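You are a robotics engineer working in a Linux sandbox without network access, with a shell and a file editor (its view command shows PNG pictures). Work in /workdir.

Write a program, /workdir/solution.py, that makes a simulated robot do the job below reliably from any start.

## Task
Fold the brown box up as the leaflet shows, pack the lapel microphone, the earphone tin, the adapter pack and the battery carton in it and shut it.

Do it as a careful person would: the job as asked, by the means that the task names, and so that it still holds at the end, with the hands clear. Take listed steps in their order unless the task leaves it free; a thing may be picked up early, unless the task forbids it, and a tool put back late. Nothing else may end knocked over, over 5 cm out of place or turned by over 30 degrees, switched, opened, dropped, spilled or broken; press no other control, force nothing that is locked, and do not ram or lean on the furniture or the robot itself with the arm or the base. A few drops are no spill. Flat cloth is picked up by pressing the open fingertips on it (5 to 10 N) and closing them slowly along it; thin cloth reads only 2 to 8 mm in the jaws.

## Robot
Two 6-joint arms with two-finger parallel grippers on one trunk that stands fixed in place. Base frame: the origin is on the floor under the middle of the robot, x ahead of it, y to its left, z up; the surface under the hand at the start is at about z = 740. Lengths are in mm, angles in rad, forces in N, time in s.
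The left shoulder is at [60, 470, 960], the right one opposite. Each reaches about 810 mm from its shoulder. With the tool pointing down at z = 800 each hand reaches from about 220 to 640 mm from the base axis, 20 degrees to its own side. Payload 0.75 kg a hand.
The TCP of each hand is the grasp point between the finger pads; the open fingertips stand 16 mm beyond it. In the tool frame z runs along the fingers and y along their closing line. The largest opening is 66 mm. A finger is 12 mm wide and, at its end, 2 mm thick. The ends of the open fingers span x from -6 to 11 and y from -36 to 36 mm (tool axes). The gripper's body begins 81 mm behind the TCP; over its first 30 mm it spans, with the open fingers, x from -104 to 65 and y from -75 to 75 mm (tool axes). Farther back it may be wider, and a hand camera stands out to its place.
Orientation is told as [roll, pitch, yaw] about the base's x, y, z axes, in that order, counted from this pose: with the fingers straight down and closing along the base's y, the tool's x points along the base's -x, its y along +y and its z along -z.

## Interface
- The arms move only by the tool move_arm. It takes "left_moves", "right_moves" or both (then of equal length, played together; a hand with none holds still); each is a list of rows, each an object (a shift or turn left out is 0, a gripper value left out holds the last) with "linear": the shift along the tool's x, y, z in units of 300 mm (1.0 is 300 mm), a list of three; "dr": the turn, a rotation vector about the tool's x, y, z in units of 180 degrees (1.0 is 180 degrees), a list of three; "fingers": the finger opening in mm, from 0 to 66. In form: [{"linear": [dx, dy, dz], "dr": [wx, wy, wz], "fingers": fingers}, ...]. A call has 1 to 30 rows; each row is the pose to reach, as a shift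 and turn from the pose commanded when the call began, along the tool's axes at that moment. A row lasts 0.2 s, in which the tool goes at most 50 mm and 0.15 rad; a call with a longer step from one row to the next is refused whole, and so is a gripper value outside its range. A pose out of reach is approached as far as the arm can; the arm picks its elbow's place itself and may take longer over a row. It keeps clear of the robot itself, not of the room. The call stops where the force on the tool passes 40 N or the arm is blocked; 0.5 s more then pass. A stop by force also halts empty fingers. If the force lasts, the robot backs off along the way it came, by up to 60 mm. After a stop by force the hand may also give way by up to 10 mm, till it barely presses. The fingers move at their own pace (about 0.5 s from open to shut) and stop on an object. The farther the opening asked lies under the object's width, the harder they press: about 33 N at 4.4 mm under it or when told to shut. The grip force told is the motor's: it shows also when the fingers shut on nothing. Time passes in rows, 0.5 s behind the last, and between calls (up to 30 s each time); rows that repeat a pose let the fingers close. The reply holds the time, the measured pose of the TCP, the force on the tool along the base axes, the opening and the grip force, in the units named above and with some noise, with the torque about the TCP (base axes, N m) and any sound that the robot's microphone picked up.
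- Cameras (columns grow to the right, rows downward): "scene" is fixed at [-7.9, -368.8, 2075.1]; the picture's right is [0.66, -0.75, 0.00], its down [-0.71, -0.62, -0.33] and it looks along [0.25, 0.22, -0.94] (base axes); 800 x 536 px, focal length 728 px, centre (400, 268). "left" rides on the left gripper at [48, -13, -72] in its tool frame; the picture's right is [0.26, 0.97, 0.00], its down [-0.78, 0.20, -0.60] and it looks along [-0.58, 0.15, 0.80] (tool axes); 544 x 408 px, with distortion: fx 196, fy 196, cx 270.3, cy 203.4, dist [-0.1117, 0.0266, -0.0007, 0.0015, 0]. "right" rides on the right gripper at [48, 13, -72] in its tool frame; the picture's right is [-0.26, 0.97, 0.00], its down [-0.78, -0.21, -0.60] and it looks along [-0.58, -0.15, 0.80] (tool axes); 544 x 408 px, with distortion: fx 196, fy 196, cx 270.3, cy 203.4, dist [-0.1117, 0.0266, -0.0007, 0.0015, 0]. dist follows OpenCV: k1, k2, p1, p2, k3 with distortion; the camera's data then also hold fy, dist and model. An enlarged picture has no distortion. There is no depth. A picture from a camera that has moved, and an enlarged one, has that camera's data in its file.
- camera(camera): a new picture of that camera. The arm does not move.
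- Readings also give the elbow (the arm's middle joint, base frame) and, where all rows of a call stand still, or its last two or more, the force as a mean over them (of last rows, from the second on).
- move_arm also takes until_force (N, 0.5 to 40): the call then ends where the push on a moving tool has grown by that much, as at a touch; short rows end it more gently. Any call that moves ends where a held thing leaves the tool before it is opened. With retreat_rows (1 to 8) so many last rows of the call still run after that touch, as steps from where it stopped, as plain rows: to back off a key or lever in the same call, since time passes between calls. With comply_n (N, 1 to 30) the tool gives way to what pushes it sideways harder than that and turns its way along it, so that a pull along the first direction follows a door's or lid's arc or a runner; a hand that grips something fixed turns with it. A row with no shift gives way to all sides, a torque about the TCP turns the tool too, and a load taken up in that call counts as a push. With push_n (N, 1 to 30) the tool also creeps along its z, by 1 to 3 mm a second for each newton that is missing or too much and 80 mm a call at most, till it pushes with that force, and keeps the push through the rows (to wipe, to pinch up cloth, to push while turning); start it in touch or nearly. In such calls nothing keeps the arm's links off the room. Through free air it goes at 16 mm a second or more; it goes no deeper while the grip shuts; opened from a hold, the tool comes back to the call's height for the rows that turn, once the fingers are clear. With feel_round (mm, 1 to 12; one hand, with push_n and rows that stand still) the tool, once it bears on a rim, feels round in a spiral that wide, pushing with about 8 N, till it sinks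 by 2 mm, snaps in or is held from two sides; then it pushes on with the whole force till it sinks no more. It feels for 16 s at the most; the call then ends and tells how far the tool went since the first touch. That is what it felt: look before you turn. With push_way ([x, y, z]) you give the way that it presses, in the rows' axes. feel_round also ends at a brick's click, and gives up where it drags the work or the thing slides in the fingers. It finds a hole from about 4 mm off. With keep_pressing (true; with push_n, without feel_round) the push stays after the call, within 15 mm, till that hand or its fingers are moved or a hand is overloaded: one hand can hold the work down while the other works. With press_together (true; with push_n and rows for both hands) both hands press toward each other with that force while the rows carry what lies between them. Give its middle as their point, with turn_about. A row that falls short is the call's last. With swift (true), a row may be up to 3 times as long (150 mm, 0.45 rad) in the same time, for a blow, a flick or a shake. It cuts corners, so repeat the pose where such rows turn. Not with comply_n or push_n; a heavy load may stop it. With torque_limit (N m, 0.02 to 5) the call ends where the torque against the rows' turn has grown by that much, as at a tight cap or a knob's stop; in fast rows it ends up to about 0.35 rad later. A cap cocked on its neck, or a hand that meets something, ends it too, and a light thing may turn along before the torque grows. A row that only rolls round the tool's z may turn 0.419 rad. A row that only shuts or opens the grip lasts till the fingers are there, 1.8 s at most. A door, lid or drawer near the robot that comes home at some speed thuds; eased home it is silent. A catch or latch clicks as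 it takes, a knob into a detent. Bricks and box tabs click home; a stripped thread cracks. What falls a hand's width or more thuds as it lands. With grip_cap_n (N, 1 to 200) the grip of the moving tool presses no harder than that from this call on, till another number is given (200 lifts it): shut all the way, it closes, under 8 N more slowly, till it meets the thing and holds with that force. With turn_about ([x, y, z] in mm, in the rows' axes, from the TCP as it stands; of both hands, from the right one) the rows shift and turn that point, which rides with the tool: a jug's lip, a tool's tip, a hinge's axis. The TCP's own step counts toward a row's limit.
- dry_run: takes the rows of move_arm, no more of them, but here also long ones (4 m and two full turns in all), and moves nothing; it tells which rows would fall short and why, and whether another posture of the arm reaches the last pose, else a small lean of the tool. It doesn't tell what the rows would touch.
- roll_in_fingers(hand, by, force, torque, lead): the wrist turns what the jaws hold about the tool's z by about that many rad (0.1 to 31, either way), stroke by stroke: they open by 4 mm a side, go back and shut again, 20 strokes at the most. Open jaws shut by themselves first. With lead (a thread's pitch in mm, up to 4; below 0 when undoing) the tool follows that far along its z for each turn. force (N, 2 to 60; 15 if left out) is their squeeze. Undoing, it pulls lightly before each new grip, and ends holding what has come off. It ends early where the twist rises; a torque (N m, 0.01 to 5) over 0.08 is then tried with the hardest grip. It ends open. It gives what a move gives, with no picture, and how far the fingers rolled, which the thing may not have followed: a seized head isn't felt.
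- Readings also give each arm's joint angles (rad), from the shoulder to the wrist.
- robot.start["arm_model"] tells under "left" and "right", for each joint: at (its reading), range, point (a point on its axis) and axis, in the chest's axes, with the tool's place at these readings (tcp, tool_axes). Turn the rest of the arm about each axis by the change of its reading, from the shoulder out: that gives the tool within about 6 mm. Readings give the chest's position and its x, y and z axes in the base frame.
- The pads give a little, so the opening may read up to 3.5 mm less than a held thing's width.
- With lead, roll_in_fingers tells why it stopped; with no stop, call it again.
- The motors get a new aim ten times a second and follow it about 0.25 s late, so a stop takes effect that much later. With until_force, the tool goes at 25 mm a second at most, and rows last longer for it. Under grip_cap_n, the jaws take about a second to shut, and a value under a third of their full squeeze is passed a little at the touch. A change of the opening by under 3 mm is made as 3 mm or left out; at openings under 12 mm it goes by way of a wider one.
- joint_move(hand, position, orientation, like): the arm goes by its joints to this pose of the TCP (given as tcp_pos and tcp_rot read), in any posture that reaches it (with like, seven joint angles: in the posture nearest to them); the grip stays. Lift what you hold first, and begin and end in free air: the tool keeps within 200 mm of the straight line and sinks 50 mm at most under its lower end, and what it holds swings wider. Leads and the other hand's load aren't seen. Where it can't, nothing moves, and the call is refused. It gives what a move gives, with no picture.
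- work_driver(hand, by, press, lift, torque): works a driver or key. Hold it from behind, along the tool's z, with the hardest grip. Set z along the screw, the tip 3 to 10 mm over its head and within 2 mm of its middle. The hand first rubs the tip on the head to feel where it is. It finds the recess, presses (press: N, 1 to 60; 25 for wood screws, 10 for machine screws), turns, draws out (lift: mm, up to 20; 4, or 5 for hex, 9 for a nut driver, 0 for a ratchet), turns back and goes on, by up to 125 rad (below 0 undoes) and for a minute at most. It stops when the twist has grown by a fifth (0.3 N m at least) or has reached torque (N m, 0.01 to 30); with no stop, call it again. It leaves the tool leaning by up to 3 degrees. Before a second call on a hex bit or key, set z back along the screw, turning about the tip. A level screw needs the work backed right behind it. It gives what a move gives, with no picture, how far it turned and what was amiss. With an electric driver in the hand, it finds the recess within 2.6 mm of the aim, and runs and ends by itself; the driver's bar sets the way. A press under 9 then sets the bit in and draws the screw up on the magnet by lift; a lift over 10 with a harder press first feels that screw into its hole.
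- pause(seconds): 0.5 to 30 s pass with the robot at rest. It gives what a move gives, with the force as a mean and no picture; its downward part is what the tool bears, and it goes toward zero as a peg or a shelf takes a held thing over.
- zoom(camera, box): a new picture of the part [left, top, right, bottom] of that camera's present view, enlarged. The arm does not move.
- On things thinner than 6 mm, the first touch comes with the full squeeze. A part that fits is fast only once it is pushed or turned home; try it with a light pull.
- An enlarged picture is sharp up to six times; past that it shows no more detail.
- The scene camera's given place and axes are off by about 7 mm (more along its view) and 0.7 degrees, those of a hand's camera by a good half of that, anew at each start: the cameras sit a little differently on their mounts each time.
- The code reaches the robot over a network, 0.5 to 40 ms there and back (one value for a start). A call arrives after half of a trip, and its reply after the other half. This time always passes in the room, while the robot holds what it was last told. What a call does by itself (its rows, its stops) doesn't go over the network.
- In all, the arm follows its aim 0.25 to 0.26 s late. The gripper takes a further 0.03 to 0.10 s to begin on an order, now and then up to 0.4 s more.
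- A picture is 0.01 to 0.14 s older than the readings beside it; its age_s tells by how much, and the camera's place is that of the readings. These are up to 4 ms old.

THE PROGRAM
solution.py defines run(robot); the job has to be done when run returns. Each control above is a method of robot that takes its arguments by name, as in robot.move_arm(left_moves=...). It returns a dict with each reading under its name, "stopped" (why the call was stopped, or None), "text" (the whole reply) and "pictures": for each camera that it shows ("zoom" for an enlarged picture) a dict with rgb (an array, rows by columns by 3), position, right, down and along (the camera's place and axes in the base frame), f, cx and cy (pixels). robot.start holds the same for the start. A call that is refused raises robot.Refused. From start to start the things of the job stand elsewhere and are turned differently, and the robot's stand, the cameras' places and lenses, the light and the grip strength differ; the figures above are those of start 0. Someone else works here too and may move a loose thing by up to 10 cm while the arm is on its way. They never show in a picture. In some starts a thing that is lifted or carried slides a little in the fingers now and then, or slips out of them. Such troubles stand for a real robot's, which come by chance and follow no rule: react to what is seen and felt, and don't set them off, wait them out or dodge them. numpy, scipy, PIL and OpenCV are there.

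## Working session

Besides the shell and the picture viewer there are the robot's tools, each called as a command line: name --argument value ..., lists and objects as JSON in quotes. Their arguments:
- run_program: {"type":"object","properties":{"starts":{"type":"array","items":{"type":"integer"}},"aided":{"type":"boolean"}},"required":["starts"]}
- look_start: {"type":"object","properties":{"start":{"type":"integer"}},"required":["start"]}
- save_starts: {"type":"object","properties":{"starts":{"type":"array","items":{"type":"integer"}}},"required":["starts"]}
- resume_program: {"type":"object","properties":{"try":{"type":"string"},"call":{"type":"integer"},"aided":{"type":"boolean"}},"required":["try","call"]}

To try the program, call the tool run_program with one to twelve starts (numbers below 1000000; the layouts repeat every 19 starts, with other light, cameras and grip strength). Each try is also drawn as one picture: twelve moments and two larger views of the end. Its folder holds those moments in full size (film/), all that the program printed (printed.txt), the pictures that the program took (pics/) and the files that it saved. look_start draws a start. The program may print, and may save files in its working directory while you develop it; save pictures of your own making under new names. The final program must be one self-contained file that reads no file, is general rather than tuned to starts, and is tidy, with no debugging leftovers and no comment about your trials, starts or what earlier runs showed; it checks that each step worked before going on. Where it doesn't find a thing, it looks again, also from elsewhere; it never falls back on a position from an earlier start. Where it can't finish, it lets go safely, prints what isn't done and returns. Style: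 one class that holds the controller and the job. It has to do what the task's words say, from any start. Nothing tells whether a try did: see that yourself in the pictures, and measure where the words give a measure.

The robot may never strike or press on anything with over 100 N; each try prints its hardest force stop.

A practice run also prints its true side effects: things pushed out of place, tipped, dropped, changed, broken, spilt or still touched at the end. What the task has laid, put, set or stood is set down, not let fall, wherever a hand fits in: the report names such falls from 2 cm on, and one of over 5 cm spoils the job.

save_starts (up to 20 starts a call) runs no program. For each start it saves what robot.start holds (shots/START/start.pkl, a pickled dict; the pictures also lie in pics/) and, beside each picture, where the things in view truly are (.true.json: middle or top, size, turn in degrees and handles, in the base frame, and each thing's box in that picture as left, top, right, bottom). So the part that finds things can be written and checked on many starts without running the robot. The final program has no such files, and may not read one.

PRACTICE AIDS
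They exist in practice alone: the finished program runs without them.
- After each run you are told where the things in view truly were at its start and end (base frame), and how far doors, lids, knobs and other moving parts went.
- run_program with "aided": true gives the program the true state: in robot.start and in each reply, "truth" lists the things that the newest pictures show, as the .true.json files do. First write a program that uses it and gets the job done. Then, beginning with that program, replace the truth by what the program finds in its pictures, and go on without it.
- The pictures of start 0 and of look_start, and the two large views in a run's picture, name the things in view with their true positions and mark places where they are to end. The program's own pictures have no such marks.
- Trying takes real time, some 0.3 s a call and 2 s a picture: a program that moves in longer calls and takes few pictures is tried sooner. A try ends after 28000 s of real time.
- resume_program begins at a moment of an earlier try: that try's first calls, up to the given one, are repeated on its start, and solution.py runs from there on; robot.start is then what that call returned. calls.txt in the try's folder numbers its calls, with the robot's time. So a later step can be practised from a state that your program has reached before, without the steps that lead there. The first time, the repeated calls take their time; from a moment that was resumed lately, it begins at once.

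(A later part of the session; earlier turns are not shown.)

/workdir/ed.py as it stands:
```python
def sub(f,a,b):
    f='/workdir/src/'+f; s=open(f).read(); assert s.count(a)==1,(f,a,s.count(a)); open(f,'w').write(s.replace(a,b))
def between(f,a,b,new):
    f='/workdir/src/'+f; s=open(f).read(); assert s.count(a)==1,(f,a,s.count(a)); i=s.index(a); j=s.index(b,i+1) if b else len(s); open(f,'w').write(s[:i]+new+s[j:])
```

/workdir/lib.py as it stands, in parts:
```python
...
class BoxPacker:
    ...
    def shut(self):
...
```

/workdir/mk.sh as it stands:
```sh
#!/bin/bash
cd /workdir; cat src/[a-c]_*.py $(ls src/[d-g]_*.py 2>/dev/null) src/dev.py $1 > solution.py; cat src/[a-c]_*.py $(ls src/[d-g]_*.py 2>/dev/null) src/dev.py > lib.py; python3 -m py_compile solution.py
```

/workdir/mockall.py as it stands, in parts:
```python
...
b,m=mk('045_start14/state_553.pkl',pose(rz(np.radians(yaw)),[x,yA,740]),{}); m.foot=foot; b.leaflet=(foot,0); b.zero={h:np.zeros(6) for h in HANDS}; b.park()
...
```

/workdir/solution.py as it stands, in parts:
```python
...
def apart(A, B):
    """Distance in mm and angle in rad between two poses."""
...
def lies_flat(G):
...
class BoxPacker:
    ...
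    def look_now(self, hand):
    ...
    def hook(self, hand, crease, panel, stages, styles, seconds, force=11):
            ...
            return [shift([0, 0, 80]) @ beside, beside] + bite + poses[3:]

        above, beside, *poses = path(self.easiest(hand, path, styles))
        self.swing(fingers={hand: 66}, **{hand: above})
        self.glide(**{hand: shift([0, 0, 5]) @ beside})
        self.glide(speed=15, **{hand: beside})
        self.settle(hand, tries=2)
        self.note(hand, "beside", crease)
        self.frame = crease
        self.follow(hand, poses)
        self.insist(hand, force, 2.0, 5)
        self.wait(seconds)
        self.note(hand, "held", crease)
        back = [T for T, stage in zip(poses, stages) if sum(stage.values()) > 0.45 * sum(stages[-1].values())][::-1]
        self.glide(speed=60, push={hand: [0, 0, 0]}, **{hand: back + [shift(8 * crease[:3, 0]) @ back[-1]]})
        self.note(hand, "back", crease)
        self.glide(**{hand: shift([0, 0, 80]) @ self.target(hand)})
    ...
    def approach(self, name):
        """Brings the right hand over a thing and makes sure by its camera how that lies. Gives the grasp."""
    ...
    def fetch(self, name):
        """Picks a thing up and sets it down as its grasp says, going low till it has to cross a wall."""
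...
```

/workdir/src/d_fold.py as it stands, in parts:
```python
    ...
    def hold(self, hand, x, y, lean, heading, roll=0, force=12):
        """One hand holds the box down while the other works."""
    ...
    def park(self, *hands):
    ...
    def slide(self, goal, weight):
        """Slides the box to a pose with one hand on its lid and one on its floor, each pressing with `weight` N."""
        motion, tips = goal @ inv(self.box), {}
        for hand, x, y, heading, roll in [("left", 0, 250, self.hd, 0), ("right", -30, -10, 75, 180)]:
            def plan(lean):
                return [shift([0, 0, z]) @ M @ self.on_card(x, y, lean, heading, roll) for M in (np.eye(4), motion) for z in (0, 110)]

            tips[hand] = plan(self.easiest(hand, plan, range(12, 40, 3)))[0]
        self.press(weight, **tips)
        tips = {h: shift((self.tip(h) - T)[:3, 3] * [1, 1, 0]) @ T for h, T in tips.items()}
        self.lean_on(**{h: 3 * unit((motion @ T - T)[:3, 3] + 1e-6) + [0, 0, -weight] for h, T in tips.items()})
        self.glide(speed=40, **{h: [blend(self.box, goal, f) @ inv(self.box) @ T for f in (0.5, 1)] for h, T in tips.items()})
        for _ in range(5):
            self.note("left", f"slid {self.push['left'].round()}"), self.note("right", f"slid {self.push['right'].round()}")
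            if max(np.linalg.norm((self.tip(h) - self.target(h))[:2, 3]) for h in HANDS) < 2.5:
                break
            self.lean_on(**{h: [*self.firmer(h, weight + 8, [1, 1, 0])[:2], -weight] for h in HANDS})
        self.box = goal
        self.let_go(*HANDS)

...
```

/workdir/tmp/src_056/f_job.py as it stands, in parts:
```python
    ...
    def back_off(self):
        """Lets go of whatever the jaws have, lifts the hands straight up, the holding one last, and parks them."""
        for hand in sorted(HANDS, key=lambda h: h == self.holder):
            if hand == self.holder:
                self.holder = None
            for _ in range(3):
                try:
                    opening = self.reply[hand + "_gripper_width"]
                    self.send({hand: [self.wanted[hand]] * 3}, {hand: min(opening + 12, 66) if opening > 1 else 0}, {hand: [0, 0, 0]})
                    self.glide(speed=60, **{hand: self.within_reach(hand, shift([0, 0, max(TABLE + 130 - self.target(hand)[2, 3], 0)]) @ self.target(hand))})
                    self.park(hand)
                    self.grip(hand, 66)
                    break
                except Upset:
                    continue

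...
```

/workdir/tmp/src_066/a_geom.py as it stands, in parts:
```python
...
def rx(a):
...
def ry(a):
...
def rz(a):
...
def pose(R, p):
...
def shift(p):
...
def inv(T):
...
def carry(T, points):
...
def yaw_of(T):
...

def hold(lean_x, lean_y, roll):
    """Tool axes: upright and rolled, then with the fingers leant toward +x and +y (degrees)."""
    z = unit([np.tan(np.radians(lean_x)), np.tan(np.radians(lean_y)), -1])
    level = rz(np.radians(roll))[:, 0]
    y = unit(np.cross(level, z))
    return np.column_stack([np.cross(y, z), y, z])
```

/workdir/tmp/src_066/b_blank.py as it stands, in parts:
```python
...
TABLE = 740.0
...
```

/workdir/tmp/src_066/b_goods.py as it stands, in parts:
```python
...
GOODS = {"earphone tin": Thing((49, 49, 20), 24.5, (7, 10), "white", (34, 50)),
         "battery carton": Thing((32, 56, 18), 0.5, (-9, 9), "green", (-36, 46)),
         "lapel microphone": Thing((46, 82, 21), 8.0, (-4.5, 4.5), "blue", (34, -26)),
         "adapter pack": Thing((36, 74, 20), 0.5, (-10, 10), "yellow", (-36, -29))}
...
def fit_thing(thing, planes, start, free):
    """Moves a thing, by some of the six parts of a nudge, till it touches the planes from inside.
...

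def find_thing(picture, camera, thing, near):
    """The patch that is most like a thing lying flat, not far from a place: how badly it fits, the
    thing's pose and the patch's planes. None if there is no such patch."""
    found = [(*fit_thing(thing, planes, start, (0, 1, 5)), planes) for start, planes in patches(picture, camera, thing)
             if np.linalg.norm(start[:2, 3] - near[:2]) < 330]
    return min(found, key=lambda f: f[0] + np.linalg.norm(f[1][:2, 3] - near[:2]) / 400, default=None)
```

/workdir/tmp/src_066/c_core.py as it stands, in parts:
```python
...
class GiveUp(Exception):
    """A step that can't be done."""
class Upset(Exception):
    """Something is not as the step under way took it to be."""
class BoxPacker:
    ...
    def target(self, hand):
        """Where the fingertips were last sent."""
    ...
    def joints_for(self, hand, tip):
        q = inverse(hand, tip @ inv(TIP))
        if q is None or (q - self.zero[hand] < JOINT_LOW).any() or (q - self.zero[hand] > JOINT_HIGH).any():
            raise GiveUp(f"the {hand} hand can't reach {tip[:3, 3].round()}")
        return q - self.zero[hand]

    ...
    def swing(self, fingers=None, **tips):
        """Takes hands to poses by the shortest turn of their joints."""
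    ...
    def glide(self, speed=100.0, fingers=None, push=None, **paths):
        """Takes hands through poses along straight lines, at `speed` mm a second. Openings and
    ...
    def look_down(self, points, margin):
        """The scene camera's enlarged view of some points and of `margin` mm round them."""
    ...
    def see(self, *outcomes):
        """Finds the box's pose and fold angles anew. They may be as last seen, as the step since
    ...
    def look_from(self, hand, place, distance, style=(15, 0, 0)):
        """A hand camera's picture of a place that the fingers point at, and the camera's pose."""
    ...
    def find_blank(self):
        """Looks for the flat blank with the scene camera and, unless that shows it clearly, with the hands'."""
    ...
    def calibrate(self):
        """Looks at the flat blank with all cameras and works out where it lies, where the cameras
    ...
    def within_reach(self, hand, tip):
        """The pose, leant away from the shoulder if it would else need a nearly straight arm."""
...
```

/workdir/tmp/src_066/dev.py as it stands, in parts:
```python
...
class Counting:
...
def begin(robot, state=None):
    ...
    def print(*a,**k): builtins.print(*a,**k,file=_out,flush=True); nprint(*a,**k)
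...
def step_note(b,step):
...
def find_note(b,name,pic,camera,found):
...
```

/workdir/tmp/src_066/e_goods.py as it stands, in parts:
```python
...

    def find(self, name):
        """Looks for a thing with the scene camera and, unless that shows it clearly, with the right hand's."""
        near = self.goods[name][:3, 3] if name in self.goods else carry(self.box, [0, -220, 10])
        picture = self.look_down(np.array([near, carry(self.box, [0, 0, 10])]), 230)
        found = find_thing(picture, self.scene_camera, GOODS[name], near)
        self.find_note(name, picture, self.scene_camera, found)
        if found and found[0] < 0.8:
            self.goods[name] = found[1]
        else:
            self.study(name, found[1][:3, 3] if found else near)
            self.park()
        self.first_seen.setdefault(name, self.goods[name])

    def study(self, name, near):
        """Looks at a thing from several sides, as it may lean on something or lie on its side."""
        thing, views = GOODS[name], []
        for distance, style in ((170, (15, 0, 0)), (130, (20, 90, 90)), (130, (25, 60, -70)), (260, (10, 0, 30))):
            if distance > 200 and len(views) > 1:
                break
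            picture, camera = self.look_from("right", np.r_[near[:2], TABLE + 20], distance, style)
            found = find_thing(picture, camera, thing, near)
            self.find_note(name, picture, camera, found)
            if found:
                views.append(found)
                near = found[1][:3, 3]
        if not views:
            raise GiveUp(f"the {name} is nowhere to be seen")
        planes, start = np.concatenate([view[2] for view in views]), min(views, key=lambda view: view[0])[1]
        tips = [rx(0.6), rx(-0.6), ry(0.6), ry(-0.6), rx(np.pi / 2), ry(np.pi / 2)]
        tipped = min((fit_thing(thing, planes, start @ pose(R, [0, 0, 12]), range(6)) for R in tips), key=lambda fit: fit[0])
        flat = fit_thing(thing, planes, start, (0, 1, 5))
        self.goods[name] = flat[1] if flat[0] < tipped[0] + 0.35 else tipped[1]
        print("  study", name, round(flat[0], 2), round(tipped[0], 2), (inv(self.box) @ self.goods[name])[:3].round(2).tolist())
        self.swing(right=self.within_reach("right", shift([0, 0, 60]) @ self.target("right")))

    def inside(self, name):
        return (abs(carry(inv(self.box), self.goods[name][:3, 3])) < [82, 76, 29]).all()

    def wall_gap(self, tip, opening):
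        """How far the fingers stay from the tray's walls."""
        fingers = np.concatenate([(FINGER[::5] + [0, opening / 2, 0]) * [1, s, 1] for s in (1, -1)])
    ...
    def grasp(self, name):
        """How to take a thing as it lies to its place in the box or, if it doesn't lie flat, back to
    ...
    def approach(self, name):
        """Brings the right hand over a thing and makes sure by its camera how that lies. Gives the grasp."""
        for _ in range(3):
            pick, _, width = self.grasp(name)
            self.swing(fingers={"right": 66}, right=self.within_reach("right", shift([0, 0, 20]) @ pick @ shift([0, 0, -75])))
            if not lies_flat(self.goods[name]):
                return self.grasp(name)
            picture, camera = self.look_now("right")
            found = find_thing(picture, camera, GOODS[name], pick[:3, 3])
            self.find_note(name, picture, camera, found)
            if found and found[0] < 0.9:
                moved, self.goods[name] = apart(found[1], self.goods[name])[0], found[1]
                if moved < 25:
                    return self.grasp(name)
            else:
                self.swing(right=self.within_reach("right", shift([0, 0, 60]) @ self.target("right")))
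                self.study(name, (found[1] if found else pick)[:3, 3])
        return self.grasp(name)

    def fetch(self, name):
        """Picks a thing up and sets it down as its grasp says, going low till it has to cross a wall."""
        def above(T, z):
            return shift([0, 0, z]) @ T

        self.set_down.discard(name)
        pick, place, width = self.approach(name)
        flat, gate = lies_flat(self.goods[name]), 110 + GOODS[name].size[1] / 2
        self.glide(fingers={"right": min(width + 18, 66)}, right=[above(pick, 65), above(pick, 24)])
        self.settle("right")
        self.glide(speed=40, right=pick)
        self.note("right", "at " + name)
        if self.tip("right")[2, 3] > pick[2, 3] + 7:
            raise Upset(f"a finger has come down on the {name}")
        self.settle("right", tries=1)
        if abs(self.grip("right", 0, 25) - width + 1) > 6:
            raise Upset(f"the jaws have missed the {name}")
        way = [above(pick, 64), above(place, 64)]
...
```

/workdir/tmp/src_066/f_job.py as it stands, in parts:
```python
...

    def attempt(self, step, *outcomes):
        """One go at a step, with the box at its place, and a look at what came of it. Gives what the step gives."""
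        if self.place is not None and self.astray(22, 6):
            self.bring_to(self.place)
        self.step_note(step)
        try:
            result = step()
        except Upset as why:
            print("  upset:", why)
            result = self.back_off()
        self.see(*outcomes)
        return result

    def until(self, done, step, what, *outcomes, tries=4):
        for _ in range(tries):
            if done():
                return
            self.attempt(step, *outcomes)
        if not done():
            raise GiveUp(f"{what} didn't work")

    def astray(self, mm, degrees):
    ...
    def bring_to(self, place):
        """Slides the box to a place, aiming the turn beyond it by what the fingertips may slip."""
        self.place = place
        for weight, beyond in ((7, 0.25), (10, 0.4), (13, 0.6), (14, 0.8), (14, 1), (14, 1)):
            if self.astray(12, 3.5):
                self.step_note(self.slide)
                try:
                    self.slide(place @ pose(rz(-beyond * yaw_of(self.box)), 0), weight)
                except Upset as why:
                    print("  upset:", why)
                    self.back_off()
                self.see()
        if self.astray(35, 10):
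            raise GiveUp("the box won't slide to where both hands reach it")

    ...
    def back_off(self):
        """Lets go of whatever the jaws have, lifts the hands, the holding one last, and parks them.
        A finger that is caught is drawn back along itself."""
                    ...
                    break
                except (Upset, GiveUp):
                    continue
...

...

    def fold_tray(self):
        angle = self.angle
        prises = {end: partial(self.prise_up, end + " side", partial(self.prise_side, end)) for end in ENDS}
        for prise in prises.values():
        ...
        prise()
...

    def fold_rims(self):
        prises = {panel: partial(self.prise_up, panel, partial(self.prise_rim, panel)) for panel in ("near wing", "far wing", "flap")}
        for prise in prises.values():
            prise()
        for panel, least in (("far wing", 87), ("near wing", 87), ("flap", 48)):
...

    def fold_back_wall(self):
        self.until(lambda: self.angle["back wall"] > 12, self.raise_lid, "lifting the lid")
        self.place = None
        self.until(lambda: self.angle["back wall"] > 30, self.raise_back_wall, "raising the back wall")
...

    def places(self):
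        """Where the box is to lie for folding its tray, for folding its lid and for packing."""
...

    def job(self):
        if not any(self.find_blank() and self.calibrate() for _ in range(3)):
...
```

```bash
cd /workdir && python3 - <<'E'
from ed import *
sub('d_fold.py','("left", 0, 250, self.hd, 0)','("left", 0, 250, -120, 0)')
sub('c_core.py','''raise GiveUp(f"the {hand} hand can't reach''','''raise Upset(f"the {hand} hand can't reach''')
sub('e_goods.py','''        self.glide(fingers={"right": min(width + 18, 66)}, right=[above(pick, 65), above(pick, 24)])
''','''        self.swing(fingers={"right": min(width + 18, 66)}, right=above(pick, 65))
        self.glide(right=above(pick, 24))
''')
between('e_goods.py','    def find(self, name):','    def inside(self, name):','''    def find(self, name):
        """Looks for a thing with the scene camera and, unless that shows it clearly, with the right
        hand's: first near where it was or in front of the box, then all over the table."""
        near = self.goods[name][:3, 3] if name in self.goods else carry(self.box, [0, -220, 10])
        for reach in (330, 330, 900):
            picture = self.look_down(np.array([near, carry(self.box, [0, 0, 10])]), reach - 100)
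            found = find_thing(picture, self.scene_camera, GOODS[name], near, reach)
            self.find_note(name, picture, self.scene_camera, found)
            if found and found[0] < 0.8:
                self.goods[name] = found[1]
            elif not self.guarded(partial(self.study, name, found[1][:3, 3] if found else near)):
                continue
            self.first_seen.setdefault(name, self.goods[name])
            return
        raise GiveUp(f"the {name} is nowhere to be seen")

    def study(self, name, near):
        """Looks at a thing from several sides, as it may lean on something or lie on its side. Tells
        whether it was seen."""
        thing, views = GOODS[name], []
        for distance, style in ((170, (15, 0, 0)), (130, (20, 90, 90)), (130, (25, 60, -70)), (260, (10, 0, 30))):
            if distance > 200 and len(views) > 1:
                break
            picture, camera = self.look_from("right", np.r_[near[:2], TABLE + 20], distance, style)
            found = find_thing(picture, camera, thing, near)
            self.find_note(name, picture, camera, found)
            if found:
                views.append(found)
                near = found[1][:3, 3]
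        self.swing(right=self.within_reach("right", shift([0, 0, 60]) @ self.target("right")))
        self.park()
        if not views:
            return False
        planes, start = np.concatenate([view[2] for view in views]), min(views, key=lambda view: view[0])[1]
        tips = [rx(0.6), rx(-0.6), ry(0.6), ry(-0.6), rx(np.pi / 2), ry(np.pi / 2)]
        tipped = min((fit_thing(thing, planes, start @ pose(R, [0, 0, 12]), range(6)) for R in tips), key=lambda fit: fit[0])
        flat = fit_thing(thing, planes, start, (0, 1, 5))
        self.goods[name] = flat[1] if flat[0] < tipped[0] + 0.35 else tipped[1]
        print("  study", name, round(flat[0], 2), round(tipped[0], 2), (inv(self.box) @ self.goods[name])[:3].round(2).tolist())
        return True

''')
sub('e_goods.py','''                self.study(name, (found[1] if found else pick)[:3, 3])
        return self.grasp(name)
''','''                if not self.study(name, (found[1] if found else pick)[:3, 3]):
                    break
        raise Upset(f"the {name} is not where it seemed to be")
''')
sub('b_goods.py','def find_thing(picture, camera, thing, near):','def find_thing(picture, camera, thing, near, reach=330):')
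sub('b_goods.py','near[:2]) < 330]','near[:2]) < reach]')
sub('b_goods.py','lying flat, not far from a place: how badly it fits, the\n    thing\'s pose','lying flat, within reach of a place: how badly it fits,\n    the thing\'s pose')
between('f_job.py','    def attempt(self, step, *outcomes):','    def until(','''    def guarded(self, step):
        """Gives what a step gives or, if something upsets it, backs off and gives None."""
        try:
            return step()
        except Upset as why:
            print(f"Backing off: {why}")
            self.back_off()
            return None

    def attempt(self, step, *outcomes):
        """One go at a step, with the box at its place, and a look at what came of it. Gives what the step gives."""
        if self.place is not None and self.astray(22, 6):
            self.bring_to(self.place)
        self.step_note(step)
        result = self.guarded(step)
        self.see(*outcomes)
        return result

''')
sub('f_job.py','''                try:
                    self.slide(place @ pose(rz(-beyond * yaw_of(self.box)), 0), weight)
                except Upset as why:
                    print("  upset:", why)
                    self.back_off()
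''','''                self.guarded(partial(self.slide, place @ pose(rz(-beyond * yaw_of(self.box)), 0), weight))
''')
sub('f_job.py','except (Upset, GiveUp):','except Upset:')
between('f_job.py','    def job(self):',None,'''    def survey(self):
        if not any(self.guarded(lambda: self.find_blank() and self.calibrate()) for _ in range(3)):
            raise GiveUp("the flat blank can't be made out")
        self.see()

    def job(self):
        """Does the stages in turn. If one can't be done, lets go and says what is left."""
        stages = [(self.survey, "finding the blank"), (self.fold_tray, "folding the sides, the ears and the front wall"),
                  (self.fold_rims, "folding the lid's wings and flap"), (self.fold_back_wall, "raising the back wall"),
                  (self.pack, "packing the goods"), (self.shut_lid, "shutting the lid")]
        try:
            while stages:
                stages[0][0]()
                stages.pop(0)
            print("The box is folded, packed and shut.")
        except Exception as why:
            self.fail_note()
            print(f"Stopped: {why}. Not done: {'; '.join(what for _, what in stages)}.")
            try:
                self.back_off()
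            except (GiveUp, self.robot.Refused) as trouble:
                print(f"Couldn't get clear: {trouble}.")
''')
between('f_job.py','    def places(self):','    def survey(self):','')
sub('f_job.py','''    def fold_tray(self):
        angle = self.angle
''','''    def middle_of_strip(self):
        """The x at which the hands have room for the box between the table's edge and the leaflet."""
        foot, slope = self.leaflet
        return max(min(430, foot + 160 * slope - 185), self.table_edge[0] + 80)

    def fold_tray(self):
        self.bring_to(shift([self.middle_of_strip(), 90, TABLE]))
        angle = self.angle
''')
sub('f_job.py','''    def fold_rims(self):
''','''    def fold_rims(self):
        x = self.middle_of_strip()
        self.bring_to(shift([x, -55 - max(x - 430, 0), TABLE]))
''')
sub('f_job.py','''    def fold_back_wall(self):
''','''    def fold_back_wall(self):
        self.bring_to(shift([max(self.middle_of_strip(), self.table_edge[0] + 105), -55, TABLE]))
''')
between('a_geom.py','def hold(lean_x',None,'')
E
cat >> src/dev.py <<'E'
def fail_note(b):
    import traceback; print('FAILED',b.robot.n,traceback.format_exc()[-700:])
BoxPacker.fail_note=fail_note
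E
cat > e15.py <<'E'
def run(robot):
    begin(robot).job()
E
grep -n "hold(" src/*.py | grep -v "self.hold\|def hold"; tail -5 src/a_geom.py; head -5 src/b_blank.py; cat mockall.py | head -40
```

```text
    from +x); with roll 0 they close along y and with roll 90 along x, before the lean."""
    h = np.radians(heading)
    return rotmat(np.radians(lean) * np.array([np.sin(h), -np.cos(h), 0])) @ rz(np.radians(roll)) @ DOWN


# ---------------------------------------------------------------- the blank
# Box frame: origin on the table under the middle of the floor panel, x across the blank and away
# from the robot, y along it toward the lid, z up.

TABLE = 740.0
"""whole job in the mock for a place: python3 mockall.py x foot [yA yB yaw]"""
from srch import *
import sys
x,foot=float(sys.argv[1]),float(sys.argv[2]); yA,yB,yaw=[float(v) for v in (sys.argv[3:6] or (90,-45,0))]; only=sys.argv[6:] 
BoxPacker.check_box=lambda b:None; BoxPacker.feel_table=lambda b,h:-3.0
b,m=mk('045_start14/state_553.pkl',pose(rz(np.radians(yaw)),[x,yA,740]),{}); m.foot=foot; b.leaflet=(foot,0); b.zero={h:np.zeros(6) for h in HANDS}; b.park()
gr=BoxPacker.grip
def do(name,f,after={}):
    m.trace=[]
    if only and not any(o in name for o in only): b.angle.update(after); return
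    with contextlib.redirect_stdout(io.StringIO()) as o:
        try: f()
        except GiveUp as e: print('easiest GIVEUP',e,'-99'); b.holder=None; b.park()
    m.trace=m.trace[::2]; b.angle.update(after)
    m.report(name+' '+' '.join(l.strip()[8:].replace(' ','') for l in o.getvalue().split('\n') if 'easiest' in l and float(l.split()[-1])<0),8)
pr=BoxPacker.prise; BoxPacker.wait=lambda b,s:b.reply.update({h+'_gripper_width':50 for h in HANDS}) 
for e in ENDS: do('prise '+e+' side',lambda:b.prise_side(e,14),{e+' side':16})
for e in ENDS: do('fold '+e+' side',lambda:b.fold_side(e),{e+' side':92,e+' front ear':-40,e+' back ear':-40})
for w in ('front','back'):
    for e in ENDS: do(f'{e} {w} ear',lambda:b.turn_ear_in(e,w),{f'{e} {w} ear':86})
do('prise front',lambda:b.prise_front(14),{'wall top':2,'inner wall':7})
do('raise front',lambda:b.fold_front(b.raise_front_wall),dict(zip(FRONT,(52,39,10))))
do('roll front',lambda:b.fold_front(b.roll_front_wall),dict(zip(FRONT,(89.5,80,99))))
B=pose(rz(np.radians(yaw)),[x,yB,740]); do('slide',lambda:b.slide(B)); b.box=B
for p in ('near wing','far wing','flap'): do('prise '+p,lambda:b.prise_rim(p,14),{p:18})
for p in ('far wing','near wing','flap'): do('fold '+p,lambda:b.fold_rim(p),{p:60 if p=='flap' else 92})
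do('lift lid',b.raise_lid,{'back wall':19}); do('back wall',b.raise_back_wall,{'back wall':37})
do('shut',b.shut)
```

```bash
cd /workdir && python3 - <<'E'
from ed import *
between('e_goods.py','    def approach(self, name):','    def fetch(self, name):','''    def approach(self, name):
        """Brings the right hand over a thing and makes sure by its camera how that lies. Gives the grasp."""
        studied = not lies_flat(self.goods[name])
        for _ in range(4):
            pick = self.grasp(name)[0]
            self.swing(fingers={"right": 66}, right=self.within_reach("right", shift([0, 0, 20]) @ pick @ shift([0, 0, -75])))
            if studied:
                return self.grasp(name)
            picture, camera = self.look_now("right")
            found = find_thing(picture, camera, GOODS[name], pick[:3, 3])
            self.find_note(name, picture, camera, found)
            if found and found[0] < 0.9:
                moved, self.goods[name] = apart(found[1], self.goods[name])[0], found[1]
                if moved < 25:
                    return self.grasp(name)
            else:
                self.swing(right=self.within_reach("right", shift([0, 0, 60]) @ self.target("right")))
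                studied = self.study(name, (found[1] if found else pick)[:3, 3])
                if not studied:
                    break
        raise Upset(f"the {name} is not where it seemed to be")

''')
E
cat > final.py <<'E'
"""Builds the clean solution.py from src without the development hooks."""
import glob, re, subprocess
text=open('/workdir/src/0_head.txt').read()+''.join(open(f).read() for f in sorted(glob.glob('/workdir/src/[a-f]_*.py')))
keep=('print(f"Backing off','print("The box is','print(f"Stopped','print(f"Couldn')
out=[]
for l in text.split('\n'):
    s=l.strip()
    if re.match(r'self\.(note|\w+_note)\(',s) or s.startswith('self.frame =') or (s.startswith('print(') and not s.startswith(keep)): continue
    out.append(l)
text='\n'.join(out).rstrip('\n')+'\n\n\ndef run(robot):\n    BoxPacker(robot).job()\n'
text=re.sub(r'\n{4,}','\n\n\n',text)
assert not re.search(r'note\b|self\.frame|truth|pickle|open\(',text), re.findall(r'.*(?:note\b|self\.frame|truth|pickle|open\().*',text)
open('/workdir/solution.py','w').write(text); compile(text,'solution.py','exec'); print(len(text.split('\n')),'lines; longest',max(map(len,text.split('\n'))))
E
cat > src/0_head.txt <<'E'
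"""Folds a flat mailer blank into a box, packs four things in it and shuts it.

All three cameras first look at the flat blank, which gives its place, the cameras' true places and
the errors of the joints' readings. One hand then holds the card down while the other prises each
panel off the table and bends it so far that it springs back to where it belongs. The lid's wings
and flap are creased while the table still backs the lid. After each step a model of the box is
fitted to the scene camera's picture, and the step is repeated unless it has worked.

Lengths are in mm and forces in N; fold angles and hand styles are in degrees, other angles in rad.
"""
E
python3 final.py && cp solution.py tmp/final_try.py && python3 - <<'E'
import re
t=open('/workdir/tmp/final_try.py').read()
for n in sorted(set(re.findall(r'def (\w+)',t))|set(re.findall(r'^([A-Z_]+)\b',t,re.M))):
    if len(re.findall(r'\b'+n+r'\b',t))<2: print('unused',n)
print(sum(len(l)>140 for l in t.split('\n')),sum(len(l)>120 for l in t.split('\n')))
E
python3 -m pyflakes solution.py 2>&1 | head; ./mk.sh e15.py
```

```text
1780 lines; longest 168
unused FINGER_RAKE
unused __init__
unused run
9 64
python3.13: No module named pyflakes
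```

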